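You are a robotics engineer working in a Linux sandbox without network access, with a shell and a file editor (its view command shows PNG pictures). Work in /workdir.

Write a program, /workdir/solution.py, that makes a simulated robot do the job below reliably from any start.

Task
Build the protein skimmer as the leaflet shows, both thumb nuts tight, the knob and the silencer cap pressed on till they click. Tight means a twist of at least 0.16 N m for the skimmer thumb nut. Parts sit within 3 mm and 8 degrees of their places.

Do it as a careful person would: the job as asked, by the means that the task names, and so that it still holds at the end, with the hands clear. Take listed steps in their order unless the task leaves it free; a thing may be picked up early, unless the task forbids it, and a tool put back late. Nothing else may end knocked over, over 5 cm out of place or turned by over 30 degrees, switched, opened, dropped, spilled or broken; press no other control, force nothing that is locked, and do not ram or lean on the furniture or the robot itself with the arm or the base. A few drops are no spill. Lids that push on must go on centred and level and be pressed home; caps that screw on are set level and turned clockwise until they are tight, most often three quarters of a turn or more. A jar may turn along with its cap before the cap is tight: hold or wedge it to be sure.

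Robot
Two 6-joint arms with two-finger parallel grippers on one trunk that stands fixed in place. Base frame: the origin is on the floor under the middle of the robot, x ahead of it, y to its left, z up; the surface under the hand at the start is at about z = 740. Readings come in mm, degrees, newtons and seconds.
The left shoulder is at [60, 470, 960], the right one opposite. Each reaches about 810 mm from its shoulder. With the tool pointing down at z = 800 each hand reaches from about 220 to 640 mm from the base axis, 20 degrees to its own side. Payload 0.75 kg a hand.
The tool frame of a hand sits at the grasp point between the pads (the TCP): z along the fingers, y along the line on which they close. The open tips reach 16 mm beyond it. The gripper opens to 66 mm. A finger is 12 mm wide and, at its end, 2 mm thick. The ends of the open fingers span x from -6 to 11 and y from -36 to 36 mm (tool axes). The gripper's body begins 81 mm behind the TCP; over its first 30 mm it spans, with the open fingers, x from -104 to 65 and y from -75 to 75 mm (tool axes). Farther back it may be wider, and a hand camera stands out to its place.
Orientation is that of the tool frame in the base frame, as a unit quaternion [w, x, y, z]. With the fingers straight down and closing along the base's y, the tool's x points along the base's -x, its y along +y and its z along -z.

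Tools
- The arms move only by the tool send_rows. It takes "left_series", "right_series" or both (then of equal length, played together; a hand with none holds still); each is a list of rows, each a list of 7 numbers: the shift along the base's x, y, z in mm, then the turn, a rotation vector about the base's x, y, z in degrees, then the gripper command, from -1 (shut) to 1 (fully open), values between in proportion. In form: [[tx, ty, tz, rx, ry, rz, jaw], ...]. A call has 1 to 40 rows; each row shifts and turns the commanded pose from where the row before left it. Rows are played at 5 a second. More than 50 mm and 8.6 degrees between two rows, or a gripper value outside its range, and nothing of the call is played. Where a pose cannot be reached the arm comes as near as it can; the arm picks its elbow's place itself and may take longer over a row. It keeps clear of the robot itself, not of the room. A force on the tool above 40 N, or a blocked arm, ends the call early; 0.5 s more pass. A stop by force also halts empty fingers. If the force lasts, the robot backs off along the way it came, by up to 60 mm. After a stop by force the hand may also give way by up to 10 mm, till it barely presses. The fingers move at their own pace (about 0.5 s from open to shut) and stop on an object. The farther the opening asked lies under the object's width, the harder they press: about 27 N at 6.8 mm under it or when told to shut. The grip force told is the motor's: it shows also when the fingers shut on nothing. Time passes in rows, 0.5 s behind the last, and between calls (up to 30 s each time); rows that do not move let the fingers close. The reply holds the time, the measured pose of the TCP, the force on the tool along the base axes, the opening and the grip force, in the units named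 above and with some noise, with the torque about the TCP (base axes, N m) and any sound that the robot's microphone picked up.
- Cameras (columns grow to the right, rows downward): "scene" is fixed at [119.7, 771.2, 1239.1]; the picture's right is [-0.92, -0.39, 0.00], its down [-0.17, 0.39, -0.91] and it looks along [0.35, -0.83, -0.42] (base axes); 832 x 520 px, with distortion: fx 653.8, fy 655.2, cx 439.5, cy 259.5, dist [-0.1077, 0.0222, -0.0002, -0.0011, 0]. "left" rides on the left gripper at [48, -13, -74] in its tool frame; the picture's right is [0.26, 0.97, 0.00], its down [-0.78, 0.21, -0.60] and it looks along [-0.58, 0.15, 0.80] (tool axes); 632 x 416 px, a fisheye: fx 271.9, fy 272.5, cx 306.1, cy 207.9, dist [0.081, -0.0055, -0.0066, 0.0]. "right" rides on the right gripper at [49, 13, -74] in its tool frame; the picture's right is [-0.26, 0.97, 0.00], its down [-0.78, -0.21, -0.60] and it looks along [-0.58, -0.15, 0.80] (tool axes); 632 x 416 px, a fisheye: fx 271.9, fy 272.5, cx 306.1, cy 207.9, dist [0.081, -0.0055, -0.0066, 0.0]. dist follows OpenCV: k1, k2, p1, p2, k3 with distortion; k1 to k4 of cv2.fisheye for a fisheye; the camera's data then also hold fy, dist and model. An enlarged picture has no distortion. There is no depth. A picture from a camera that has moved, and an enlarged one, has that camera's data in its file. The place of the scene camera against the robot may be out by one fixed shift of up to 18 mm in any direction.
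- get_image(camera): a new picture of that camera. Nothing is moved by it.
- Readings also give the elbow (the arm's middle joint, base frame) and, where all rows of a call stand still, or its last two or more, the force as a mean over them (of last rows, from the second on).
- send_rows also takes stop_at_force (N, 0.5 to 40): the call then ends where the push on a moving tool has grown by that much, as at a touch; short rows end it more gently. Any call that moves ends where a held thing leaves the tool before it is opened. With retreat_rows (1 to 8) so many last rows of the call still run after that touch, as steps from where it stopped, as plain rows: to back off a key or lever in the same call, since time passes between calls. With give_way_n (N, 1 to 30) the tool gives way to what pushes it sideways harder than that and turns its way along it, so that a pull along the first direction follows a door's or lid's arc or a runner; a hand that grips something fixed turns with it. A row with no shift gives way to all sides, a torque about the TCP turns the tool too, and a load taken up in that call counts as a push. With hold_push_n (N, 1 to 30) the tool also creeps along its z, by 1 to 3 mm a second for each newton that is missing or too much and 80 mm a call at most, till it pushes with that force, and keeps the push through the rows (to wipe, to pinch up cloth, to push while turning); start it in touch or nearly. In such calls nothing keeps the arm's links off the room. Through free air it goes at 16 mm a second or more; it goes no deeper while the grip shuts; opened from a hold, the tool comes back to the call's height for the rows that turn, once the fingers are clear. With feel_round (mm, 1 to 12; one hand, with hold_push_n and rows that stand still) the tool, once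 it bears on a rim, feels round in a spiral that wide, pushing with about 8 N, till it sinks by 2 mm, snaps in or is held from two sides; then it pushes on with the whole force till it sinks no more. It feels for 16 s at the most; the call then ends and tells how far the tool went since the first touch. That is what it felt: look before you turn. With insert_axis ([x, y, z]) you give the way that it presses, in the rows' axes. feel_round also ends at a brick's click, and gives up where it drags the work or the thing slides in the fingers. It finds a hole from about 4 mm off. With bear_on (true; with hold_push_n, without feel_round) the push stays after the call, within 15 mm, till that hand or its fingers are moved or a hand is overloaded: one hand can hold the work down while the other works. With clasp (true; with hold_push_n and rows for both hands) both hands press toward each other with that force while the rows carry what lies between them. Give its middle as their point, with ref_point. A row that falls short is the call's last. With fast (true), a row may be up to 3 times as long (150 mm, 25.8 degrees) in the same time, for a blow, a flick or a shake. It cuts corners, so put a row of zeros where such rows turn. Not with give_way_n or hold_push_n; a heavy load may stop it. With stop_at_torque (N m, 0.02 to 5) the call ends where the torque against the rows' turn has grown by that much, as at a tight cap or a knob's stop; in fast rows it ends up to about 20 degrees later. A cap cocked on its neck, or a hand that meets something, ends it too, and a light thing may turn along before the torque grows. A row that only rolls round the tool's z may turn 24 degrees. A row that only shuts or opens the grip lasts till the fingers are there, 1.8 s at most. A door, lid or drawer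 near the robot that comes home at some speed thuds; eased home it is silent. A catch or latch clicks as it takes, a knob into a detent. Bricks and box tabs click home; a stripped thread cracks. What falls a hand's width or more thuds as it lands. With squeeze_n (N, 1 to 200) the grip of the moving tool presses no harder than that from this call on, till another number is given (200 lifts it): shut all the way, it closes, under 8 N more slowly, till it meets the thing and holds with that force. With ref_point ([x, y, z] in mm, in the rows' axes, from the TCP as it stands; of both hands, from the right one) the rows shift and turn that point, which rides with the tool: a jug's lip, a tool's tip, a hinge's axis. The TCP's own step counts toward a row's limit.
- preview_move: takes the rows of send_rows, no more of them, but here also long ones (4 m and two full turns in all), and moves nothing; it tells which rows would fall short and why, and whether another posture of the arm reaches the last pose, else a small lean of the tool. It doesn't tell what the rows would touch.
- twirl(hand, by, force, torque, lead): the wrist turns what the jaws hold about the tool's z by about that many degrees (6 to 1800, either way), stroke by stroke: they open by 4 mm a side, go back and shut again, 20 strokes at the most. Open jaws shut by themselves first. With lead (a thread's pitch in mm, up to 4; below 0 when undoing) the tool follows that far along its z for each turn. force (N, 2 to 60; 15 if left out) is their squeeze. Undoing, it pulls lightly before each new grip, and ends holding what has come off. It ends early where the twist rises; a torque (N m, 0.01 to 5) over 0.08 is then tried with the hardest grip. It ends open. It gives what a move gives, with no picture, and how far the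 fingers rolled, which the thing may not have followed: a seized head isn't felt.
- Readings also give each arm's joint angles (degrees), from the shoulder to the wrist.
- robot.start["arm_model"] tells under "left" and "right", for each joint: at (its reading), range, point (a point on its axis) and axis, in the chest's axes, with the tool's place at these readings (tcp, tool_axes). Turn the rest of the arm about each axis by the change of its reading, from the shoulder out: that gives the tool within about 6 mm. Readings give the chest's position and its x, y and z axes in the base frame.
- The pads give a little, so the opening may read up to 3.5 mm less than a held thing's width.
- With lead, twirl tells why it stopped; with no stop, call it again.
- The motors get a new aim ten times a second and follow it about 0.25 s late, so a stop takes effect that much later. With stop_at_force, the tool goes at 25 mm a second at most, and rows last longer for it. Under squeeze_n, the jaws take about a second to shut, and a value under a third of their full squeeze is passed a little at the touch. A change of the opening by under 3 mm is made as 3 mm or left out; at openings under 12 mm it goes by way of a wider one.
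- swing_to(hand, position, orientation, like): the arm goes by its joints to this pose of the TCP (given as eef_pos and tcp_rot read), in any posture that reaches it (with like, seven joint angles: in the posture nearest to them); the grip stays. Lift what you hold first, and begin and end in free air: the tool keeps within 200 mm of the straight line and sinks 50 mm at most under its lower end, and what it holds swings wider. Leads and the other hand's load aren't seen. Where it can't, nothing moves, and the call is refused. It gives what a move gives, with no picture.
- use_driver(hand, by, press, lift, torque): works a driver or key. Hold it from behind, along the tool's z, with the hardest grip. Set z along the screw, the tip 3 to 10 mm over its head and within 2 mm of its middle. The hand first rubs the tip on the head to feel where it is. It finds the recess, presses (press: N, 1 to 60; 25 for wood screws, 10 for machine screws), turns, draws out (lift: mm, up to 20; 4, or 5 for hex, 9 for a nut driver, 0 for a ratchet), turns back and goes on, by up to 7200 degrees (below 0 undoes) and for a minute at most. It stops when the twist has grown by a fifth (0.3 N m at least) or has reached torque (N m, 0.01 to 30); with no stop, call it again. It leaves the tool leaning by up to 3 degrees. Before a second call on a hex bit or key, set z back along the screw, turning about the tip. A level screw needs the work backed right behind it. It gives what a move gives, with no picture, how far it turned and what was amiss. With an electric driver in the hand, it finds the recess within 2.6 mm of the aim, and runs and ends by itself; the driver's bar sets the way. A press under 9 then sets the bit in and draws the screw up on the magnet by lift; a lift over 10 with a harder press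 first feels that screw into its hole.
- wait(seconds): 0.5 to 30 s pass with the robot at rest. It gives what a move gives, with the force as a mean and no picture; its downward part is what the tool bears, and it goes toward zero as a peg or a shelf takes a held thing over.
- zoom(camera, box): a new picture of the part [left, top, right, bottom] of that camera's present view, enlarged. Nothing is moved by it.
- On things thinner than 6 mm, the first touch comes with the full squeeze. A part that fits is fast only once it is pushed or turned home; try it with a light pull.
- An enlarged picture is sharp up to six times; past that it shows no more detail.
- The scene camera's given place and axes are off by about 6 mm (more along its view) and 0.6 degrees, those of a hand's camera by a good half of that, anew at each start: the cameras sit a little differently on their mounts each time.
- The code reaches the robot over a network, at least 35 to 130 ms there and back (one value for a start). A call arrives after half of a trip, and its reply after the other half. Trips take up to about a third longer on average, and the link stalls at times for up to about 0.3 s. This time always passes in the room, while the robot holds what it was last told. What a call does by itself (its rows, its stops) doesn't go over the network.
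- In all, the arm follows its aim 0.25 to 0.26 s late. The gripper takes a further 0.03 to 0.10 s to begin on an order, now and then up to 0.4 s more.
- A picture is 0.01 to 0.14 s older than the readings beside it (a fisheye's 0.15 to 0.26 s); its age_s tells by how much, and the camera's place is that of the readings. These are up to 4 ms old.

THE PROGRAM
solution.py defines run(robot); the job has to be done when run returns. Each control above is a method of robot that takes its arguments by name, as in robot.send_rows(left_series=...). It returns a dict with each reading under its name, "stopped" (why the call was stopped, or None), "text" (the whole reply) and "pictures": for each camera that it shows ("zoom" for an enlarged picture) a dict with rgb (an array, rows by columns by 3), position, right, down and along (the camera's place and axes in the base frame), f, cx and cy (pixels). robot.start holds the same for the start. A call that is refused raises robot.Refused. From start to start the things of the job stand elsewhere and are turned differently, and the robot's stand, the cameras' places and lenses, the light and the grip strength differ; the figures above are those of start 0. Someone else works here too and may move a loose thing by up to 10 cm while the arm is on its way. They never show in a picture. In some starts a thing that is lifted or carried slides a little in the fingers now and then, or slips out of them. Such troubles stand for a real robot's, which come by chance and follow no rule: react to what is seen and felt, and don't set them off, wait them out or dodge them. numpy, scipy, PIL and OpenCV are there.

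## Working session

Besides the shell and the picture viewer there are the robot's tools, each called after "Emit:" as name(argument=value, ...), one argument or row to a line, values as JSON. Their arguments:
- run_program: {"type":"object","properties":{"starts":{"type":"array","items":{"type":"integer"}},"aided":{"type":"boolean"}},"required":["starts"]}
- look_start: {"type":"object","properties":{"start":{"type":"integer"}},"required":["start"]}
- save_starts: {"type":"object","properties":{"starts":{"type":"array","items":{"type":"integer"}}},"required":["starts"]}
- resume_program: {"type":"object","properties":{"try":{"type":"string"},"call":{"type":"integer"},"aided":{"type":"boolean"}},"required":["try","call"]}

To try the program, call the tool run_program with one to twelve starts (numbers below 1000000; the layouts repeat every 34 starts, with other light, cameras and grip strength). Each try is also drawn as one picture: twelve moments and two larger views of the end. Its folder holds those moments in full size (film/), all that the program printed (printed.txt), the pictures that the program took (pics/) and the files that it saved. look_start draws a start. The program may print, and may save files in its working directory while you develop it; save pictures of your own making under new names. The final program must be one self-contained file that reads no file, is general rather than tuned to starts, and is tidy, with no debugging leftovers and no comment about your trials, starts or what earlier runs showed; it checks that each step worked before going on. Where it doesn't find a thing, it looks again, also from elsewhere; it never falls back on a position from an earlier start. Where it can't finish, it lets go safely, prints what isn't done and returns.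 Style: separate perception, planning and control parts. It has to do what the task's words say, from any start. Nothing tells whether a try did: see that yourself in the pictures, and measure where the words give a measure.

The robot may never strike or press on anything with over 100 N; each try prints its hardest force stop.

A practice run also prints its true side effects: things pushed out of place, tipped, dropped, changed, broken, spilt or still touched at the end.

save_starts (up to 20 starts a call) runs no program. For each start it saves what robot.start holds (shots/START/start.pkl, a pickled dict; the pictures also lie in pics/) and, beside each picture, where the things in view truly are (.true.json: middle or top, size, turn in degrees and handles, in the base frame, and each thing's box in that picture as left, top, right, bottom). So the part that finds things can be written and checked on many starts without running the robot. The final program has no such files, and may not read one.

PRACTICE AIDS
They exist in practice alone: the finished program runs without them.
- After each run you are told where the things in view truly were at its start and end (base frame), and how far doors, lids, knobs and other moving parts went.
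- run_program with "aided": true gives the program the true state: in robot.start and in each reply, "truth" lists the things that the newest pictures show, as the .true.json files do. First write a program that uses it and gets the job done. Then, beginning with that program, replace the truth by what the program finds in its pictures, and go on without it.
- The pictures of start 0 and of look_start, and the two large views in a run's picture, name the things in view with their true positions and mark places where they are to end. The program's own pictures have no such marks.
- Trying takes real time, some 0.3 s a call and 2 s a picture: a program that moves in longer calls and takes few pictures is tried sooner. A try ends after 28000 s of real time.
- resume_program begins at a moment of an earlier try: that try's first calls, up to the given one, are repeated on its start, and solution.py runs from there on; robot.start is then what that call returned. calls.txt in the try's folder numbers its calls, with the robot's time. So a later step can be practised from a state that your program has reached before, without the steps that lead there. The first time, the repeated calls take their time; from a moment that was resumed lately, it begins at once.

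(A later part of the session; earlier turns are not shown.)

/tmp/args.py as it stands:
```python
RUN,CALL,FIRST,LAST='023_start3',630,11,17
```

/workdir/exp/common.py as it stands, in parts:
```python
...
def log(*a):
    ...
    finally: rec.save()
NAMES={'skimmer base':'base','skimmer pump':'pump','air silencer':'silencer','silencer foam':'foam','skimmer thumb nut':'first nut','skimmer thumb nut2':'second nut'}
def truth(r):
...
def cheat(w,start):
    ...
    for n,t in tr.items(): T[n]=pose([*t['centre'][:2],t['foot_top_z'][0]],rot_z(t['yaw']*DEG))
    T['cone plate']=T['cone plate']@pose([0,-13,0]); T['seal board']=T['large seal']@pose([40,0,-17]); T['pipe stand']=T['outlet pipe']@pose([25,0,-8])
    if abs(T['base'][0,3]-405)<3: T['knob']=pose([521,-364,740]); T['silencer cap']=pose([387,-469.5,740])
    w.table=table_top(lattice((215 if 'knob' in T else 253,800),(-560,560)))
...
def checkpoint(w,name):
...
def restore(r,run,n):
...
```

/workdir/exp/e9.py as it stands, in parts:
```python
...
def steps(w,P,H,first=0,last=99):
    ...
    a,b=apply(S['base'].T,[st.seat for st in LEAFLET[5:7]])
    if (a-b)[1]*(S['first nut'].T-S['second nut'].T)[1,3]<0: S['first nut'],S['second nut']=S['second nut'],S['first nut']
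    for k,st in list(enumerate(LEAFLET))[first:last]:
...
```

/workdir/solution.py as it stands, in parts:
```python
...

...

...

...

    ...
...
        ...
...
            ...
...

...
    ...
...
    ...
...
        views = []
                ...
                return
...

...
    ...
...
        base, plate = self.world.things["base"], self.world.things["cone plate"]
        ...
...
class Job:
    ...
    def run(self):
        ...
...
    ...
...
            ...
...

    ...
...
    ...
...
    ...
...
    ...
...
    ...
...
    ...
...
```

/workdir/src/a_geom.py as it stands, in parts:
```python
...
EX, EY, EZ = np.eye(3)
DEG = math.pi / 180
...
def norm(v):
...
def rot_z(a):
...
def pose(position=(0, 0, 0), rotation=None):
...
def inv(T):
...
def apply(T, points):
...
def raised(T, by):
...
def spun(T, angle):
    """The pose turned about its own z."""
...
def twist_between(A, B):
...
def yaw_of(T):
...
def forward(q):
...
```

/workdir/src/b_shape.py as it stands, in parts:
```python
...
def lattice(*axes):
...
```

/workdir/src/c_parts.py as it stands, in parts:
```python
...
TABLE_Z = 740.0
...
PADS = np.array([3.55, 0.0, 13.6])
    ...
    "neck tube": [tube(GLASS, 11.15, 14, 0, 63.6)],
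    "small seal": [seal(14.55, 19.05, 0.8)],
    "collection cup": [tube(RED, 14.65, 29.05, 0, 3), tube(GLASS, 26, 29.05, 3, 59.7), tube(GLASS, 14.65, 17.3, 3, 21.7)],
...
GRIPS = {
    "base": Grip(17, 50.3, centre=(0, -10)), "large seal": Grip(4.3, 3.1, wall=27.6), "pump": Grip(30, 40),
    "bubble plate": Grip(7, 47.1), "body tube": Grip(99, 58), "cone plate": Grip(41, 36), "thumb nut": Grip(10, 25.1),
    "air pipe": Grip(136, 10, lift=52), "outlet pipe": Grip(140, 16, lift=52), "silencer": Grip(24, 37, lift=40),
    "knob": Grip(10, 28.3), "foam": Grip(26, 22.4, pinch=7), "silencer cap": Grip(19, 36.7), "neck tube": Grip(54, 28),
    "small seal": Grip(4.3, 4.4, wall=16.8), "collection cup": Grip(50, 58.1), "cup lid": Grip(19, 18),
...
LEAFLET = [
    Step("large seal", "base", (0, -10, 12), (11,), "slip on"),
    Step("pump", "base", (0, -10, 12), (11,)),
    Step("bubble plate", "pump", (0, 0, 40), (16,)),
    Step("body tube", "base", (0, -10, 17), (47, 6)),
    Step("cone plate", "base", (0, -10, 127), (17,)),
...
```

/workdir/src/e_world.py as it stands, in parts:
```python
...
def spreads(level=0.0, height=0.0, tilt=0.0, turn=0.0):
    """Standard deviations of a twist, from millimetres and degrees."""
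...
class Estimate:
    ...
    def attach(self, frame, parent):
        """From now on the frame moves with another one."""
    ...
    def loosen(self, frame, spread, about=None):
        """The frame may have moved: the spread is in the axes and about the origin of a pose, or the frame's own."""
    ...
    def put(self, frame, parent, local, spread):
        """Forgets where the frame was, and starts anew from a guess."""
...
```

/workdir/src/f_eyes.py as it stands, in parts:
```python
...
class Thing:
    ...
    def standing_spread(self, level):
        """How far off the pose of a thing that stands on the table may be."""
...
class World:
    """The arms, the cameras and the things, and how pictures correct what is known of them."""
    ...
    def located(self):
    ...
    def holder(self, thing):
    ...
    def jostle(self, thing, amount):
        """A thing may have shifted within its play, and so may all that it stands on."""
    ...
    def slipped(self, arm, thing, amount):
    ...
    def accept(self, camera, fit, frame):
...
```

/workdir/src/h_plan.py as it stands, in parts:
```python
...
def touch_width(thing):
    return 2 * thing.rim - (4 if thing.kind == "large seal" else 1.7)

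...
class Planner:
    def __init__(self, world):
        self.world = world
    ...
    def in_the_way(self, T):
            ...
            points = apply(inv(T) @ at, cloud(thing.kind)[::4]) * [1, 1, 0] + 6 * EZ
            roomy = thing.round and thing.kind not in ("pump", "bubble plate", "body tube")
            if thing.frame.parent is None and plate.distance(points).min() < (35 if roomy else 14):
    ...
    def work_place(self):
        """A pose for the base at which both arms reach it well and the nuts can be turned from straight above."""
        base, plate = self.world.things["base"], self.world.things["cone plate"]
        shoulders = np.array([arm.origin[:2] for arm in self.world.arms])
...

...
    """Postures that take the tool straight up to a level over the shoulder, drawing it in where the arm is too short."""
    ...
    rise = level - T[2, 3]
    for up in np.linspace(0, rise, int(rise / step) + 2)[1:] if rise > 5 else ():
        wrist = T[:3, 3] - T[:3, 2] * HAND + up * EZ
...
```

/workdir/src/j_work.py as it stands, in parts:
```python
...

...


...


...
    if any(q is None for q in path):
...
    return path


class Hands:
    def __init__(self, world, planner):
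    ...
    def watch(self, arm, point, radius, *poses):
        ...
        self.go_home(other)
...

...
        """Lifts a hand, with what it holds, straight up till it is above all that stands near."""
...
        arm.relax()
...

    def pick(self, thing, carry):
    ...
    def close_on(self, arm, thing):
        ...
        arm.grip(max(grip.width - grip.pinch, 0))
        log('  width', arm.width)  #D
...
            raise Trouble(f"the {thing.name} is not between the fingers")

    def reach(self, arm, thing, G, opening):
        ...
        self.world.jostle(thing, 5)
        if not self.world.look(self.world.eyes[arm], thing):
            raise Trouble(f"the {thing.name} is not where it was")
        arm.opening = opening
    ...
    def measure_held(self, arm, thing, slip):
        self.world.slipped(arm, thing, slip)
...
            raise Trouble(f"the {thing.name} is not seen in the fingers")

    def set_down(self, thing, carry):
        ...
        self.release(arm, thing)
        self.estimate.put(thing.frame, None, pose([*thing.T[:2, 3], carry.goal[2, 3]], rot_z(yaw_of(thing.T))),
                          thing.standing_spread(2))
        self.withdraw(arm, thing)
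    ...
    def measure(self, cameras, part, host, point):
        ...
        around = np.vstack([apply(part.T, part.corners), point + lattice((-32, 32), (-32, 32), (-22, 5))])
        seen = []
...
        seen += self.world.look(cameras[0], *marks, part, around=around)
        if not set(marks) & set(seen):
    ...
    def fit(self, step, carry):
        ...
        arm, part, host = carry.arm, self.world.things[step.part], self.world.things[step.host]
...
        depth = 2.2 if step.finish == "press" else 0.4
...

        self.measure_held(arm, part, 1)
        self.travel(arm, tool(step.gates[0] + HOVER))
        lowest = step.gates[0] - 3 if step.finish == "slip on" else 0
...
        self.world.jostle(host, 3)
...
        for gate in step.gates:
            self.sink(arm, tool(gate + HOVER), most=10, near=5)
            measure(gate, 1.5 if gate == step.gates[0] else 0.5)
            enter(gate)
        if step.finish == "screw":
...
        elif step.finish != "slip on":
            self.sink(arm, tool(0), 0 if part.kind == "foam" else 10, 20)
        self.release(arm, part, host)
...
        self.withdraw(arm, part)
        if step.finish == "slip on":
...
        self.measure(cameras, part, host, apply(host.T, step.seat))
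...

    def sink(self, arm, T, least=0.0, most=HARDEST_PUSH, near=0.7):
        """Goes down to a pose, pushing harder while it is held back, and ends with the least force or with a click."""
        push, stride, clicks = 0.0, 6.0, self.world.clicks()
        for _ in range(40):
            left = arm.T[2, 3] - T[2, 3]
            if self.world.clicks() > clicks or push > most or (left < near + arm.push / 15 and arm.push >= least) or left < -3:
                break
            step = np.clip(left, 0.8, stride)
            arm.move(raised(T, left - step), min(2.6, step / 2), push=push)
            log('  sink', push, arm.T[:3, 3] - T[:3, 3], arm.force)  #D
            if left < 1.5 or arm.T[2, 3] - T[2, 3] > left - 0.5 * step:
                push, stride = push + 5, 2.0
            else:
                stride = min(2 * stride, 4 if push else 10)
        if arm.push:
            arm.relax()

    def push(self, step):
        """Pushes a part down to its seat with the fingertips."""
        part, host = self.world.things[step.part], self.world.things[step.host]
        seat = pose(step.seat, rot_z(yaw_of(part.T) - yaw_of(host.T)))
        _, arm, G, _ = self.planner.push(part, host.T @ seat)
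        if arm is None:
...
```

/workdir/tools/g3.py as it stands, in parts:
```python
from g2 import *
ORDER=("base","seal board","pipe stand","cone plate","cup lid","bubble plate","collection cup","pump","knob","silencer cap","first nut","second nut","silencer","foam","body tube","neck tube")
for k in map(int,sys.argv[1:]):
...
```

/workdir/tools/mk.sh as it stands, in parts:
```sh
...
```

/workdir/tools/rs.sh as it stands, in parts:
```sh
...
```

```bash
cd /workdir; python3 - <<'E'
p='src/j_work.py'; s=open(p).read()
s=s.replace("        return [self.world.eyes[arm], self.world.scene]\n","""        return [self.world.eyes[arm]]

    def back_off(self, arm):
        \"\"\"Lifts a hand, with what it holds, straight up till it is above all that stands near.\"\"\"
        held = [thing for thing in self.world.located() if self.world.holder(thing) is arm]
        arm.relax()
        if not held:
            arm.grip(min(arm.width + 12, Arm.OPEN))
        lowest = min([apply(arm.T, PADS)] + [thing.T[:3, 3] for thing in held], key=lambda point: point[2])
        near = Obstacles.of_things(self.planner.standing()).near(lowest, 45).points
        rise = max(near[:, 2].max(initial=TABLE_Z + 40) + 20 - lowest[2], 10)
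        arm.follow(climb(arm.angles, forward(arm.angles)[2, 3] + rise, 8))
""")
s=s.replace('''        if not grip.width - (8 if thing.kind == 'foam' else 4.5) < arm.width < grip.width + 1.5 or arm.width < 1.5:
            raise Trouble(f"the {thing.name} is not between the fingers")
''','''        if not grips(arm, thing):
            raise Trouble(f"the {thing.name} is not between the fingers")
''')
s=s.replace('''class Hands:''','''def grips(arm, thing):
    """Whether the fingers stand as far apart as they do on a part."""
    width = GRIPS[thing.kind].width
    return max(width - (8 if thing.kind == "foam" else 4.5), 1.5) < arm.width < width + 1.5


class Hands:''')
s=s.replace('''        if not self.world.look(self.world.eyes[arm], thing):
            raise Trouble(f"the {thing.name} is not seen in the fingers")''','''        if not grips(arm, thing) or not self.world.look(self.world.eyes[arm], thing):
            raise Trouble(f"the {thing.name} is not seen in the fingers")''')
s=s.replace("pose([*thing.T[:2, 3], TABLE_Z], rot_z(yaw_of(thing.T))), thing.standing_spread(2))","pose([*thing.T[:2, 3], carry.goal[2, 3]], rot_z(yaw_of(thing.T))),\n                          thing.standing_spread(2))")
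a=s.index("        seen = self.world.look(cameras[1], base)"); b=s.index("        seen += self.world.look(cameras[0]")
s=s[:a]+'''        seen = []
        for watcher in cameras[1:]:
            seen += self.world.look(watcher, base) if host is base else []
            seen += self.world.look(watcher, *(thing for thing in marks if thing is not base), part, around=around)
'''+s[b:]
s=s.replace("seat = pose(step.seat, rot_z(yaw_of(carry.goal) - yaw_of(host.T)))","seat = pose(step.seat, rot_z(part.round * (yaw_of(carry.goal) - yaw_of(host.T))))")
a=s.index("        self.measure_held(arm, part, 1)\n        self.travel(arm, tool(step"); b=s.index("    def sink(")
s=s[:a]+'''        self.measure_held(arm, part, 1)
        self.travel(arm, tool(step.gates[0] + HOVER))
        lowest = step.gates[0] - 3 if step.finish == "slip on" else 0
        later = round_about(tool(0)) if step.finish == "screw" else [tool(lowest)]
        cameras = self.watch(arm, apply(host.T @ seat, step.gates[0] * EZ), part.radius, *later)
        self.world.jostle(host, 3)
        clicks = self.world.clicks()
        for gate in step.gates:
            self.sink(arm, tool(gate + HOVER), most=10, near=5)
            measure(gate, 1.5 if gate == step.gates[0] else 0.5)
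            enter(gate)
        if step.finish == "screw":
            self.stroke(arm, part.T[:3, 3])
        elif step.finish != "slip on":
            self.sink(arm, tool(0), 0 if part.kind == "foam" else 10, 20)
        self.release(arm, part, host)
        part.secured = step.finish == "click" and self.world.clicks() > clicks
        self.withdraw(arm, part)
        if step.finish == "slip on":
            self.estimate.put(part.frame, host.frame, raised(seat, 0.7 * lowest), spreads(0.5, 0.3 * lowest, 3, 0))
        self.world.jostle(part, 6)
        self.measure(cameras, part, host, apply(host.T, step.seat))
        log('FITTED', part.name, offset(), 'tilt %.1f' % misfit(part, host.T @ seat)[2], part.secured)  #D

'''+s[b:]
s=s.replace("arm.clicks > clicks or push","self.world.clicks() > clicks or push").replace("0.0, 6.0, arm.clicks","0.0, 6.0, self.world.clicks()").replace("            arm.relax()\n        return arm.clicks > clicks\n","            arm.relax()\n")
a=s.index("        log('  width', arm.width)  #D\n        if proud > 20")
s=s[:a]+'''        clicks = self.world.clicks()
        try:
            self.sink(arm, host.T @ seat @ G, HARDEST_PUSH if step.finish == "click" and not part.secured else 5)
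        finally:
            part.secured |= self.world.clicks() > clicks
        pushed_to = (arm.T @ inv(G))[2, 3] - (host.T @ seat)[2, 3]
        self.estimate.put(part.frame, host.frame, raised(seat, pushed_to), spreads(0.5, 1.5, 2, 0))
        arm.move(raised(host.T @ seat @ G, proud + 24), 8)
        self.world.jostle(part, 5)
        self.measure(cameras, part, host, part.T[:3, 3])
        log('PUSHED', part.name, apply(inv(host.T @ seat), part.T[:3, 3]), 'tilt %.1f' % misfit(part, host.T @ seat)[2], part.secured)  #D

    def stroke(self, arm, stud):
        """Turns a held nut clockwise as far as the wrist goes; gives False if a rising twist stopped it."""
        try:
            arm.follow(turn_path(arm, stud, max(STROKE - arm.angles[5], 0)), push=2, stop_at_torque=0.14)
        except Stopped:
            return False
        return True

    def screw(self, step):
        """Runs a nut down its stud, stroke by stroke, and twists it tight."""
        nut, base = self.world.things[step.part], self.world.things[step.host]

        def first_grasp(arm):
            return pose(nut.T[:3, 3]) @ grasp(nut, arm.azimuth(nut.T[:3, 3]) + STROKE, 0)

        def grip_anew():
            """Lets go, measures the nut and takes it with the wrist turned back; gives its height over the seat."""
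            arm.grip(open_width(nut))
            arm.relax()
            self.estimate.loosen(nut.frame, spreads(0, 1))
            self.world.jostle(base, 10)
            self.measure(cameras, nut, base, nut.T[:3, 3])
            log('  nut', nut.frame.local[:3, 3], base.T[:2, 3], '%.1f' % (yaw_of(base.T) / DEG), np.array(idle))  #D
            arm.swing(arm.solve(first_grasp(arm), limits=False))
            arm.settle(first_grasp(arm), 0.7, 0.8)
            self.close_on(arm, nut)
            return misfit(nut, base.T @ pose(step.seat))[1]

        arm = min(self.world.arms, key=lambda arm: posture_cost(arm.solve(raised(first_grasp(arm), 30))))
        log('screw', nut.name, arm.side)  #D
        arm.opening = open_width(nut)
        self.travel(arm, raised(first_grasp(arm), 30), *round_about(first_grasp(arm)))
        cameras = self.watch(arm, nut.T[:3, 3], nut.radius, *round_about(first_grasp(arm)))
        arm.follow(turn_path(arm, nut.T[:3, 3], 30 * DEG))
        idle = [arm.torque[2]]
        self.reach(arm, nut, inv(nut.T) @ first_grasp(arm), open_width(nut))
        self.close_on(arm, nut)
        for _ in range(12):
            free = self.stroke(arm, nut.T[:3, 3])
            idle += [arm.torque[2]] * free
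            if grip_anew() < 2 and not free:
                twists = []
                while len(twists) < 4 and sum(twist > TIGHT for twist in twists) < 2:
                    arm.follow(turn_path(arm, nut.T[:3, 3], 15 * DEG), push=3)
                    twists.append(arm.torque[2] - np.median(idle))
                log('  twists', np.array(twists), arm.width)  #D
                nut.secured = max(twists) > TIGHT
            if nut.secured:
                break
        arm.grip(open_width(nut))
        self.withdraw(arm, nut)
        self.world.jostle(base, 10)
        self.measure(cameras, nut, base, nut.T[:3, 3])
'''
s=s.replace('''class Hands:''','''def round_about(T):
    """Poses that the tool passes when it rolls once round."""
    return [spun(T, angle) for angle in SPINS[::3]]


def turn_path(arm, centre, angle):
    """Joint angles that take the tool clockwise round an upright axis."""
    axis, angles = pose(centre), np.linspace(0, angle, int(angle / (8 * DEG)) + 2)[1:]
    path = [arm.solve(spun(axis, -a) @ inv(axis) @ arm.T, limits=False) for a in angles]
    if any(q is None for q in path):
        raise Trouble(f"the {arm.side} arm cannot reach round the nut")
    return path


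class Hands:''')
open(p,'w').write(s)
p='src/h_plan.py'; s=open(p).read()
s=s.replace("def climb(q, level):","def climb(q, level, step=70):").replace("int(rise / 70)","int(rise / step)")
open(p,'w').write(s)
E
cat > src/k_job.py <<'E'


# ======================================================================
# Control: looking round
# ======================================================================

FINDING_ORDER = ("seal board", "pipe stand", "cone plate", "cup lid", "bubble plate", "collection cup", "pump", "knob",
                 "silencer cap", "first nut", "second nut", "silencer", "foam", "large seal", "small seal", "body tube",
                 "neck tube")
SURVEYS = ([(360, 450), (600, 450), (480, 360), (600, 270), (600, 90), (480, 180), (360, 90), (360, 270)],
           [(330, 360), (480, 520), (680, 380), (480, 270), (640, 180), (480, 40), (330, 0), (330, 180)])
VANTAGES = ((390, 0, 0), (330, 0.7, -1), (330, -0.6, 1), (360, 0.35, 0.8), (360, -0.3, -0.8))


class Scout:
    """Takes the hands' cameras to where they find things."""

    def __init__(self, world, hands):
        self.world, self.hands, self.estimate = world, hands, world.estimate

    def overlook(self, arm, point, vantage):
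        """Brings a camera over a point, if that can be done."""
        distance, around, roll = vantage
        q = overlook(arm, point, distance, around * arm.sign, roll * arm.sign)
        if q is None:
            return False
        if not any(self.world.holder(thing) is arm for thing in self.world.located()):
            arm.opening = Arm.OPEN
        try:
            self.hands.travel(arm, arm.pose_at(q))
        except Trouble:
            return False
        return True

    def cameras_over(self, point, most=3):
        """One after the other, cameras that have just been brought over a point."""
        arms = sorted(self.world.arms, key=lambda arm: norm(point - arm.origin))
        visits = (self.world.eyes[arm] for arm in arms for vantage in VANTAGES if self.overlook(arm, point, vantage))
        return itertools.islice(visits, most)

    def view(self, camera, point, half):
        return View(camera, self.world.picture(camera, point + lattice((-half, half), (-half, half), [0])))

    def calibrate(self):
        """Finds the base, and learns the errors of both arms by looking at it from several sides."""
        base, middle = self.world.things["base"], np.array([480, 0, TABLE_Z])
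        for arm in self.world.arms:
            arm.anchor()
        for arm in self.world.arms:
            self.hands.go_home(arm)
            self.world.look_at_fingers(arm)
        if not any(self.find_base(camera, self.view(camera, middle, 200)) for camera in self.cameras_over(middle, 8)):
            raise Trouble("the base is not found")
        for arm in self.world.arms:
            sightings = (vantage for vantage in VANTAGES if self.overlook(arm, base.T[:3, 3] + 50 * EZ, vantage)
                         and self.world.look(self.world.eyes[arm], base, least=0.4))
            if len(list(itertools.islice(sightings, 4))) < 2:
                raise Trouble(f"the {arm.side} camera does not make out the base")
            self.hands.go_home(arm)
            log('offsets', arm.joints.offsets / DEG)  #D

    def find_base(self, camera, view):
        """Locates the base with a camera whose errors are not known yet."""
        base, fits = self.world.things["base"], []
        for _, T in Chart(self.world, [view]).guesses(base):
            self.estimate.put(base.frame, None, T, base.standing_spread(15))
            fits.append((self.world.fit(camera, view.picture, base.solids, base.frame), T))
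        fit, T = max(fits, key=lambda entry: entry[0].quality, default=(None, None))
        if fit and fit.quality > 0.42:
            self.estimate.put(base.frame, None, T, base.standing_spread(60))
            self.world.accept(camera, fit, base.frame)
            base.located = True
        return base.located

    def missing(self):
        return [thing.name for thing in self.world.things.values() if not thing.located]

    def find_missing(self, views):
        """Locates what some views show of the missing things; gives whether none is missing now."""
        for name in FINDING_ORDER:
            if not self.world.things[name].located:
                Chart(self.world, views).find(self.world.things[name])
        return not self.missing()

    def survey(self):
        """Looks over the whole table, if need be twice, till nothing is missing."""
        views = []
        for points, vantage in zip(SURVEYS, VANTAGES[::3]):
            for arm in self.world.arms:
                for point in np.array([(x, y * arm.sign, TABLE_Z) for x, y in points]):
                    if self.overlook(arm, point, vantage):
                        views.append(self.view(self.world.eyes[arm], point, 165))
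            self.world.table = Chart(self.world, views).table()
            if self.find_missing(views):
                return
        raise Trouble(f"not found: {', '.join(self.missing())}")

    def sees(self, thing):
        """Whether a thing shows about where it is thought to be."""
        return any(self.world.look(camera, thing, least=0.36 if thing.glassy else 0.45)
                   for camera in self.cameras_over(thing.T[:3, 3], 2))

    def check_skimmer(self):
        """Locates the base anew with all that is on it; it may have been moved."""
        base, plate = self.world.things["base"], self.world.things["cone plate"]
        mark = plate if plate.frame.parent is base.frame else base
        self.estimate.loosen(base.frame, spreads(35, 0, 0, 10))
        around = base.T[:3, 3] + lattice((-170, 170), (-170, 170), [40])
        if not any(self.world.look(camera, mark, around=around, least=0.4) for camera in self.cameras_over(mark.T[:3, 3], 5)):
            raise Trouble("the skimmer is not found")
        self.world.jostle(base, 5)

    def search(self, thing):
        """Looks for a thing round where it last was, and then everywhere."""
        thing.located, point = False, np.array([*thing.T[:2, 3], TABLE_Z])
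        views = []
        for camera in self.cameras_over(point):
            views.append(self.view(camera, point, 165))
            if self.find_missing(views):
                return
        self.survey()


# ======================================================================
# The job
# ======================================================================

class Job:
    ATTEMPTS = 9

    def __init__(self, world):
        self.world, self.things = world, world.things
        self.planner = Planner(world)
        self.hands = Hands(world, self.planner)
        self.scout = Scout(world, self.hands)
        self.carry = self.picked_from = None

    def run(self):
        self.scout.calibrate()
        self.scout.survey()
        checkpoint(self.world, 'surveyed')  #D
        self.make_room()
        self.build(LEAFLET)

    def build(self, steps):
        self.planner.reserved = [(self.things["base"], self.things["base"].T)]
        for step in steps:
            checkpoint(self.world, '%d %s' % (LEAFLET.index(step), step.part))  #D
            if step.part == "first nut":
                self.pair_nuts()
            self.insist(self.things[step.part], lambda attempt: self.advance(step, attempt))
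        checkpoint(self.world, 'end')  #D

    def insist(self, thing, advance):
        """Repeats the next thing to do for a part till it is done, and sets right what goes wrong on the way."""
        for attempt in range(self.ATTEMPTS):
            try:
                if advance(attempt):
                    return
            except Trouble as trouble:
                print(f"{trouble}; looking again")
                log('TROUBLE', trouble)  #D
                self.recover(thing)
        raise Trouble(f"the {thing.name} could not be put in its place")

    def recover(self, thing):
        arm = self.world.holder(thing)
        if arm and not grips(arm, thing):
            self.world.estimate.attach(thing.frame, None)
            thing.located, arm = False, None
        for each in self.world.arms:
            self.hands.back_off(each)
        if arm:
            self.world.slipped(arm, thing, 4)
        if not self.world.holder(self.things["base"]):
            self.scout.check_skimmer()
        if not arm:
            self.world.jostle(thing, 20)
            if not thing.located or not self.scout.sees(thing):
                self.scout.search(thing)

    def take(self, thing, carry):
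        if carry.arm is None:
            raise Trouble(f"no hand can carry the {thing.name}")
        self.carry, self.picked_from = carry, thing.T
        self.hands.pick(thing, carry)

    def shift(self, thing, plan):
        """Carries a part to another place on the table."""
        if not self.world.holder(thing):
            self.take(thing, plan())
        self.hands.set_down(thing, self.carry)
        return True

    def make_room(self):
        """Brings the base to where both hands work well, after clearing loose parts from there."""
        base, place = self.things["base"], self.planner.work_place()
        if place is None:
            raise Trouble("there is no place for the base within reach")
        log('place', place[:2, 3], '%.0f' % (yaw_of(place) / DEG), 'from', base.T[:2, 3], '%.0f' % (yaw_of(base.T) / DEG))  #D
        self.planner.reserved = [(base, place)]
        for thing in self.planner.in_the_way(place):
            self.insist(thing, lambda _: self.shift(thing, lambda: self.planner.aside(thing)))
        if norm(twist_between(base.T, place) / spreads(8, 8, 5, 5)) > 1:
            self.insist(base, lambda _: self.shift(base, lambda: self.planner.carry(base, base.T, place)))

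    def pair_nuts(self):
        """Gives each stud the nut that lies on its side."""
        first, second = self.things["first nut"], self.things["second nut"]
        a, b = apply(self.things["base"].T, [step.seat for step in LEAFLET if step.finish == "screw"])
        if (a - b)[1] * (first.T - second.T)[1, 3] < 0:
            first.name, second.name = second.name, first.name
            self.things.update({nut.name: nut for nut in (first, second)})

    def advance(self, step, attempt):
        """Does what a part needs next; gives True once it is seen to sit fast in its place."""
        part, host = self.things[step.part], self.things[step.host]
        level, height, tilt = misfit(part, host.T @ pose(step.seat))
        if part.frame.parent is not host.frame or (step.finish != "slip on" and (level > 2.8 or tilt > 7)):
            self.bring(step)
        elif step.finish == "screw":
            if part.secured:
                return True
            self.hands.screw(step)
        elif height > min(1.2 + 0.3 * max(attempt - 1, 0), 2.4) or tilt > 6 or (step.finish == "click" and not part.secured):
            self.hands.push(step)
        else:
            return True
        return False

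    def bring(self, step):
        """Takes a part from where it is to its seat, passing it on over the table where one grasp will not do."""
        part = self.things[step.part]
        while not self.world.holder(part):
            low = step.gates[0] - 2 if step.finish == "slip on" else 0
            goal = raised(self.things[step.host].T @ pose(step.seat), low)
            route = self.planner.route(part, goal, step.gates[0] + HOVER - low, [0] if step.finish == "screw" else LEANS)
            self.take(part, route[0] if route else Carry())
            if len(route) > 1:
                self.insist(part, lambda _: self.shift(part, lambda: self.planner.aside(part)))
        self.hands.fit(step, self.carry)

    def park(self):
        for arm in self.world.arms:
            self.hands.back_off(arm)
            self.hands.go(arm, home_posture(arm))
E
sed -i 's/def __init__(self, world, camera, picture):/def __init__(self, camera, picture):/; s/    def __init__(self, world):/    def __init__(self, world, views):/; s/self.world, self.views = world, \[\]/self.world, self.views = world, views/' src/f_find.py
cat > exp/full.py <<'E'
def main(r):
    w=World(r); J=Job(w)
    try: J.run(); log('ALL DONE')
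    except Trouble as t: log('GAVE UP',t)
    J.park()
E
cat > exp/r.py <<'E'
def main(r):
    w=restore(r,RUN,CALL); J=Job(w)
    try:
        if FIRST<0: J.make_room()
        J.build(LEAFLET[max(FIRST,0):LAST]); log('ALL DONE')
    except Trouble as t: log('GAVE UP',t)
E
sed -i 's#exp/e9.py ##' tools/rs.sh; sh tools/mk.sh exp/full.py; python3 -c "import solution"
```

```text
(no output)
```

Emit:
run_program(
  starts=[0,1,5,10],
  aided=true,
)

```text
start 0: the program ran to its end; ended at 1954 s after 1385 calls; force stops 1, the hardest at 40 N; side effects: none; picture: runs/027_start0/film.png
truly, at the start (base frame, mm): skimmer base middle [492.0, -105.0, 812.0], turned -7.0 degrees; large seal middle [345.0, 172.0, 759.0], turned -68.0 degrees; skimmer pump middle [518.0, 64.0, 768.0], turned -173.0 degrees; bubble plate middle [331.0, -136.0, 746.0], turned -123.0 degrees; body tube middle [400.0, 340.0, 795.0], turned 173.0 degrees; cone plate middle [554.0, 265.0, 765.0], turned -27.0 degrees; outlet pipe middle [648.0, -250.0, 823.0], turned -93.0 degrees; air pipe middle [646.0, -300.0, 820.0], turned -93.0 degrees; air silencer middle [535.0, -296.0, 758.0], turned -121.0 degrees; silencer foam middle [533.0, -372.0, 756.0], turned -167.0 degrees; neck tube middle [427.0, -430.0, 772.0], turned -23.0 degrees; small seal middle [376.0, 98.0, 759.0], turned -68.0 degrees; collection cup middle [356.0, -437.0, 770.0], turned 93.0 degrees; cup lid middle [434.0, -344.0, 753.0], turned 103.0 degrees; skimmer thumb nut middle [451.0, 13.0, 748.0], turned -155.0 degrees; skimmer thumb nut middle [295.0, -250.0, 748.0], turned -5.0 degrees
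truly, at the end (base frame, mm): skimmer base middle [327.0, -57.0, 812.0], turned -92.0 degrees; large seal middle [318.0, -57.0, 754.0], turned -43.0 degrees; skimmer pump middle [316.0, -57.0, 780.0], turned 155.0 degrees; bubble plate middle [316.0, -56.0, 798.0], turned -132.0 degrees; body tube middle [317.0, -57.0, 812.0], turned 126.0 degrees; cone plate middle [330.0, -58.0, 892.0], turned -93.0 degrees; outlet pipe middle [361.0, -104.0, 827.0], turned -68.0 degrees; air pipe middle [365.0, -13.0, 825.0], turned -78.0 degrees; air silencer middle [365.0, -15.0, 903.0], turned -78.0 degrees; silencer foam middle [366.0, -15.0, 917.0], turned -36.0 degrees; neck tube middle [317.0, -57.0, 935.0], turned 40.0 degrees; small seal middle [317.0, -57.0, 920.0], turned -16.0 degrees; collection cup middle [318.0, -57.0, 952.0], turned 122.0 degrees; cup lid middle [318.0, -57.0, 989.0], turned 146.0 degrees; skimmer thumb nut middle [320.0, 9.0, 884.0], turned 119.0 degrees; skimmer thumb nut middle [315.0, -123.0, 884.0], turned -59.0 degrees
stopped in row 3 (left hand): the force on the tool passed its limit at 40 N (the readings are from after the stop); the commanded pose is now the measured one; looking again
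the cone plate is not where it was; looking again
the right hand met something; looking again
the right hand met something; looking again
the right hand met something; looking again
the right hand met something; looking again
the left arm finds no free way back; looking again
the silencer cap is not seen in the fingers; looking again

start 1: the program ran to its end; ended at 568 s after 439 calls; force stops 1, the hardest at 42 N; side effects: none; picture: runs/027_start1/film.png
truly, at the start (base frame, mm): skimmer base middle [538.0, 33.0, 812.0], turned 89.0 degrees; large seal middle [343.0, 234.0, 759.0], turned -98.0 degrees; skimmer pump middle [427.0, 19.0, 768.0], turned -123.0 degrees; bubble plate middle [466.0, 225.0, 746.0], turned 18.0 degrees; body tube middle [493.0, 356.0, 795.0], turned 18.0 degrees; cone plate middle [646.0, 242.0, 765.0], turned 177.0 degrees; outlet pipe middle [479.0, -130.0, 823.0], turned -84.0 degrees; air pipe middle [484.0, -180.0, 820.0], turned -84.0 degrees; air silencer middle [627.0, -241.0, 758.0], turned 152.0 degrees; silencer foam middle [365.0, -65.0, 756.0], turned -29.0 degrees; neck tube middle [315.0, -149.0, 772.0], turned -115.0 degrees; small seal middle [332.0, 154.0, 759.0], turned -98.0 degrees; collection cup middle [372.0, -363.0, 770.0], turned -115.0 degrees; cup lid middle [376.0, -235.0, 753.0], turned -63.0 degrees; skimmer thumb nut middle [427.0, 105.0, 748.0], turned -161.0 degrees; skimmer thumb nut middle [321.0, -40.0, 748.0], turned 97.0 degrees
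truly, at the end (base frame, mm): skimmer base middle [314.0, 1.0, 812.0], turned 91.0 degrees; large seal middle [322.0, 3.0, 761.0], turned -55.0 degrees; skimmer pump middle [427.0, 19.0, 768.0], turned -123.0 degrees; bubble plate middle [466.0, 225.0, 746.0], turned 18.0 degrees; body tube middle [493.0, 356.0, 795.0], turned 18.0 degrees; cone plate middle [646.0, 242.0, 765.0], turned 177.0 degrees; outlet pipe middle [479.0, -130.0, 823.0], turned -84.0 degrees; air pipe middle [484.0, -180.0, 820.0], turned -84.0 degrees; air silencer middle [627.0, -241.0, 758.0], turned 152.0 degrees; silencer foam middle [429.0, 161.0, 756.0], turned -22.0 degrees; neck tube middle [315.0, -149.0, 772.0], turned -115.0 degrees; small seal middle [332.0, 154.0, 759.0], turned -98.0 degrees; collection cup middle [372.0, -363.0, 770.0], turned -115.0 degrees; cup lid middle [376.0, -235.0, 753.0], turned -63.0 degrees; skimmer thumb nut middle [427.0, 105.0, 748.0], turned -161.0 degrees; skimmer thumb nut middle [531.0, -436.0, 748.0], turned 37.0 degrees
the foam is not where it was; looking again
stopped in row 4 (left hand): the held thing left the tool; the commanded pose is now the measured one; looking again
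the large seal is not seen where it should be; looking again
the right hand met something; looking again
the large seal is not seen where it should be; looking again
the right hand met something; looking again
stopped in row 3 (left hand): the force on the tool passed its limit at 42 N (the readings are from after the stop); the commanded pose is now the measured one; looking again

start 5: the program ran to its end; ended at 1325 s after 973 calls; force stops 0; side effects: sk base is still touched; sk air is still touched; picture: runs/027_start5/film.png
truly, at the start (base frame, mm): skimmer base middle [538.0, 32.0, 812.0], turned -93.0 degrees; large seal middle [412.0, 278.0, 759.0], turned -89.0 degrees; skimmer pump middle [532.0, 178.0, 768.0], turned -118.0 degrees; bubble plate middle [481.0, 431.0, 746.0], turned -10.0 degrees; body tube middle [420.0, 112.0, 795.0], turned 75.0 degrees; cone plate middle [631.0, 346.0, 765.0], turned -10.0 degrees; outlet pipe middle [587.0, -134.0, 823.0], turned -100.0 degrees; air pipe middle [578.0, -184.0, 820.0], turned -100.0 degrees; air silencer middle [646.0, -326.0, 758.0], turned 107.0 degrees; silencer foam middle [474.0, -193.0, 756.0], turned -157.0 degrees; neck tube middle [468.0, -133.0, 772.0], turned 157.0 degrees; small seal middle [413.0, 198.0, 759.0], turned -89.0 degrees; collection cup middle [434.0, -381.0, 770.0], turned 142.0 degrees; cup lid middle [344.0, -136.0, 753.0], turned 168.0 degrees; skimmer thumb nut middle [340.0, 205.0, 748.0], turned -122.0 degrees; skimmer thumb nut middle [381.0, 20.0, 748.0], turned -65.0 degrees
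truly, at the end (base frame, mm): skimmer base middle [256.0, 382.0, 908.0], turned 33.0 degrees; large seal middle [234.0, 381.0, 854.0], turned -98.0 degrees; skimmer pump middle [247.0, 377.0, 876.0], turned -147.0 degrees; bubble plate middle [256.0, 375.0, 891.0], turned 51.0 degrees; body tube middle [261.0, 374.0, 904.0], turned -177.0 degrees; cone plate middle [291.0, 375.0, 980.0], turned 33.0 degrees; outlet pipe middle [588.0, -134.0, 823.0], turned -99.0 degrees; air pipe middle [211.0, 387.0, 950.0], turned -48.0 degrees; air silencer middle [646.0, -326.0, 758.0], turned 107.0 degrees; silencer foam middle [474.0, -193.0, 756.0], turned -157.0 degrees; neck tube middle [468.0, -133.0, 772.0], turned 157.0 degrees; small seal middle [413.0, 198.0, 759.0], turned -89.0 degrees; collection cup middle [434.0, -381.0, 770.0], turned 142.0 degrees; cup lid middle [524.0, -444.0, 753.0], turned 123.0 degrees; skimmer thumb nut middle [241.0, 331.0, 990.0], turned 22.0 degrees; skimmer thumb nut middle [345.0, 399.0, 946.0], turned -15.0 degrees
the air pipe is not seen in the fingers; looking again

start 10: the program ran to its end; ended at 290 s after 206 calls; force stops 2, the hardest at 41 N; side effects: none; picture: runs/027_start10/film.png
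truly, at the start (base frame, mm): skimmer base middle [484.0, -45.0, 812.0], turned -86.0 degrees; large seal middle [312.0, 216.0, 759.0], turned -81.0 degrees; skimmer pump middle [369.0, -95.0, 768.0], turned -62.0 degrees; bubble plate middle [467.0, 128.0, 746.0], turned -158.0 degrees; body tube middle [532.0, 301.0, 795.0], turned 147.0 degrees; cone plate middle [577.0, 160.0, 765.0], turned -87.0 degrees; outlet pipe middle [580.0, -247.0, 823.0], turned -90.0 degrees; air pipe middle [580.0, -297.0, 820.0], turned -90.0 degrees; air silencer middle [542.0, -184.0, 758.0], turned 29.0 degrees; silencer foam middle [296.0, -255.0, 756.0], turned -43.0 degrees; neck tube middle [409.0, -337.0, 772.0], turned 120.0 degrees; small seal middle [325.0, 137.0, 759.0], turned -81.0 degrees; collection cup middle [734.0, -395.0, 770.0], turned 99.0 degrees; cup lid middle [376.0, -482.0, 753.0], turned 147.0 degrees; skimmer thumb nut middle [638.0, -45.0, 748.0], turned 82.0 degrees; skimmer thumb nut middle [355.0, -197.0, 748.0], turned 144.0 degrees
truly, at the end (base frame, mm): skimmer base middle [320.0, -12.0, 812.0], turned -90.0 degrees; large seal middle [309.0, -11.0, 760.0], turned -45.0 degrees; skimmer pump middle [444.0, 223.0, 768.0], turned 13.0 degrees; bubble plate middle [467.0, 128.0, 746.0], turned -158.0 degrees; body tube middle [532.0, 301.0, 795.0], turned 147.0 degrees; cone plate middle [577.0, 160.0, 765.0], turned -87.0 degrees; outlet pipe middle [580.0, -247.0, 823.0], turned -90.0 degrees; air pipe middle [580.0, -297.0, 820.0], turned -90.0 degrees; air silencer middle [542.0, -184.0, 758.0], turned 29.0 degrees; silencer foam middle [296.0, -255.0, 756.0], turned -43.0 degrees; neck tube middle [409.0, -337.0, 772.0], turned 120.0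 degrees; small seal middle [325.0, 137.0, 759.0], turned -81.0 degrees; collection cup middle [734.0, -395.0, 770.0], turned 99.0 degrees; cup lid middle [376.0, -482.0, 753.0], turned 147.0 degrees; skimmer thumb nut middle [638.0, -45.0, 748.0], turned 82.0 degrees; skimmer thumb nut middle [355.0, -197.0, 748.0], turned 144.0 degrees
stopped in row 4 (left hand): the force on the tool passed its limit at 41 N (the readings are from after the stop); the commanded pose is now the measured one; looking again
```

```bash
cd /workdir; for k in 0 1 10; do echo == $k; grep -E 'TROUBLE|GAVE|ALL DONE|FITTED|PUSHED|twists|place|pick|push |offsets' runs/027_start$k/dbg.txt | tr -s ' ' | cut -c1-110; done
```

```text
== 0
24 38| offsets [-0.01 -0.07 0.03 0.87 1.66 0.64]
37 61| offsets [ 0.91 0.14 0.05 -2.81 0.37 -0.05]
85 111| place [335. -60.] -90 from [ 493.9 -104.04] -7
85 111| pick bubble plate right lean 0 cost 0.0
104 148| pick base right lean 28 cost 1.7
125 180| pick large seal left lean 0 cost 2.4
154 213| FITTED large seal [-0.62 1.22 9.36] tilt 0.3 False
154 213| push large seal left lean 28
173 240| TROUBLE stopped in row 3 (left hand): the force on the tool passed its limit at 40 N (the readings ar
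186 259| push large seal right lean -28
209 284| PUSHED large seal [0.54 0.55 0.36] tilt 0.2 False
209 284| pick pump left lean 10 cost 1.1
251 331| FITTED pump [-1.09 0.42 0.39] tilt 0.5 False
251 331| pick bubble plate right lean 0 cost 0.1
291 382| FITTED bubble plate [-0.05 -0.26 0.59] tilt 0.8 False
291 382| pick body tube left lean 10 cost 0.3
340 437| FITTED body tube [ 0.44 -0.59 -0.01] tilt 0.1 False
340 437| pick cone plate left lean 10 cost 0.5
343 444| TROUBLE the cone plate is not where it was
361 469| pick cone plate left lean 10 cost 0.5
401 516| FITTED cone plate [-0.12 -0.42 0.18] tilt 0.6 False
401 516| pick first nut left lean 20 cost 1.0
422 545| pick first nut left lean 0 cost 0.1
455 585| FITTED first nut [-0.34 0.42 6.4 ] tilt 0.1 False
545 762| TROUBLE the right hand met something
566 801| TROUBLE the right hand met something
587 841| TROUBLE the right hand met something
608 881| TROUBLE the right hand met something
670 994| twists [0.24 0.44] 23.1
676 998| pick second nut right lean 0 cost 0.2
707 1038| FITTED second nut [-0.11 0.36 6.29] tilt 0.3 False
830 1287| twists [0.4 0.33] 23.8
836 1291| pick air pipe right lean 20 cost 0.7
847 1312| TROUBLE the left arm finds no free way back
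903 1367| FITTED air pipe [-0.65 -0.47 2.54] tilt 1.0 False
903 1367| push air pipe right lean 0
925 1390| PUSHED air pipe [-0.15 -0.21 1.54] tilt 0.8 False
925 1390| pick outlet pipe right lean 20 cost 0.8
994 1461| FITTED outlet pipe [ 0.35 -0.53 1.2 ] tilt 0.1 False
994 1461| pick silencer right lean 10 cost 0.1
1026 1506| FITTED silencer [-0.64 -0.98 -2.24] tilt 0.3 False
1026 1506| pick knob right lean 28 cost 1.2
1060 1545| FITTED knob [ 0.45 -1.59 1.16] tilt 1.2 False
1060 1545| push knob right lean 0
1081 1568| PUSHED knob [ 0.4 0.53 -0.11] tilt 0.6 True
1081 1568| pick foam right lean 0 cost 1.0
1120 1620| FITTED foam [-0.38 -0.57 0.18] tilt 0.5 False
1120 1620| pick silencer cap left lean 35 cost 2.0
1132 1638| TROUBLE the silencer cap is not seen in the fingers
1178 1687| FITTED silencer cap [-0.01 -0.04 -2.42] tilt 0.2 True
1178 1687| pick neck tube right lean 0 cost 0.0
1218 1736| FITTED neck tube [ 0.32 -0.75 0.17] tilt 0.5 False
1218 1736| pick small seal left lean 20 cost 4.8
1258 1788| FITTED small seal [-0.14 0.16 48.55] tilt 0.9 False
1258 1788| push small seal right lean 0
1285 1826| PUSHED small seal [ 0.17 0.33 -0.39] tilt 0.1 False
1285 1826| pick collection cup right lean 0 cost 0.0
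1323 1876| FITTED collection cup [ 0.32 -0.43 0.17] tilt 0.4 False
1323 1876| pick cup lid right lean 0 cost 0.0
1360 1922| FITTED cup lid [ 0.32 -0.53 1.31] tilt 0.4 False
1360 1922| push cup lid right lean 0
1377 1940| PUSHED cup lid [ 0.19 -0.14 -0.43] tilt 0.2 False
1377 1940| ALL DONE
== 1
24 38| offsets [-0.02 0.1 -0.09 1.7 -0.83 2.16]
37 62| offsets [-0.22 0.05 0.22 -0.14 1.09 -1.19]
85 112| place [320. 0.] 90 from [541.27 30.02] 89
85 112| pick foam right lean 0 cost 0.0
88 132| TROUBLE the foam is not where it was
107 158| pick foam left lean 0 cost 0.0
128 181| pick second nut right lean 0 cost 0.0
146 205| pick base left lean 35 cost 4.1
166 236| pick large seal left lean 0 cost 2.0
199 274| FITTED large seal [-0.51 1.56 9.52] tilt 1.0 False
199 274| push large seal left lean 28
214 293| TROUBLE stopped in row 4 (left hand): the held thing left the tool; the commanded pose is now the mea
228 315| push large seal left lean 28
249 338| TROUBLE the large seal is not seen where it should be
261 353| push large seal right lean 28
271 371| TROUBLE the right hand met something
284 390| push large seal left lean 28
302 410| TROUBLE the large seal is not seen where it should be
314 425| push large seal right lean 28
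324 444| TROUBLE the right hand met something
337 463| push large seal left lean 0
366 491| PUSHED large seal [-0.4 0.25 4.98] tilt 9.2 False
366 491| push large seal left lean 0
390 515| TROUBLE stopped in row 3 (left hand): the force on the tool passed its limit at 42 N (the readings ar
402 528| push large seal left lean 0
431 554| PUSHED large seal [-1.64 0.4 6.66] tilt 11.0 False
431 554| GAVE UP the large seal could not be put in its place
== 10
24 38| offsets [ 0.63 -0.23 -0.08 -2.56 -1.57 -1.36]
37 61| offsets [-0.42 0.1 -0.06 -0.91 1.48 -1.03]
85 111| place [335. -20.] -90 from [489.75 -48.84] -86
85 111| pick pump left lean 20 cost 0.9
104 152| pick silencer cap left lean 0 cost 0.0
124 178| pick base right lean 28 cost 1.5
142 204| pick large seal left lean 0 cost 2.0
174 242| FITTED large seal [-1.14 0.24 9.12] tilt 0.4 False
174 242| push large seal left lean 28
194 270| TROUBLE stopped in row 4 (left hand): the force on the tool passed its limit at 41 N (the readings ar
198 275| GAVE UP stopped in row 5 (left hand): the force on the tool passed its limit at 40 N (the readings ar
```

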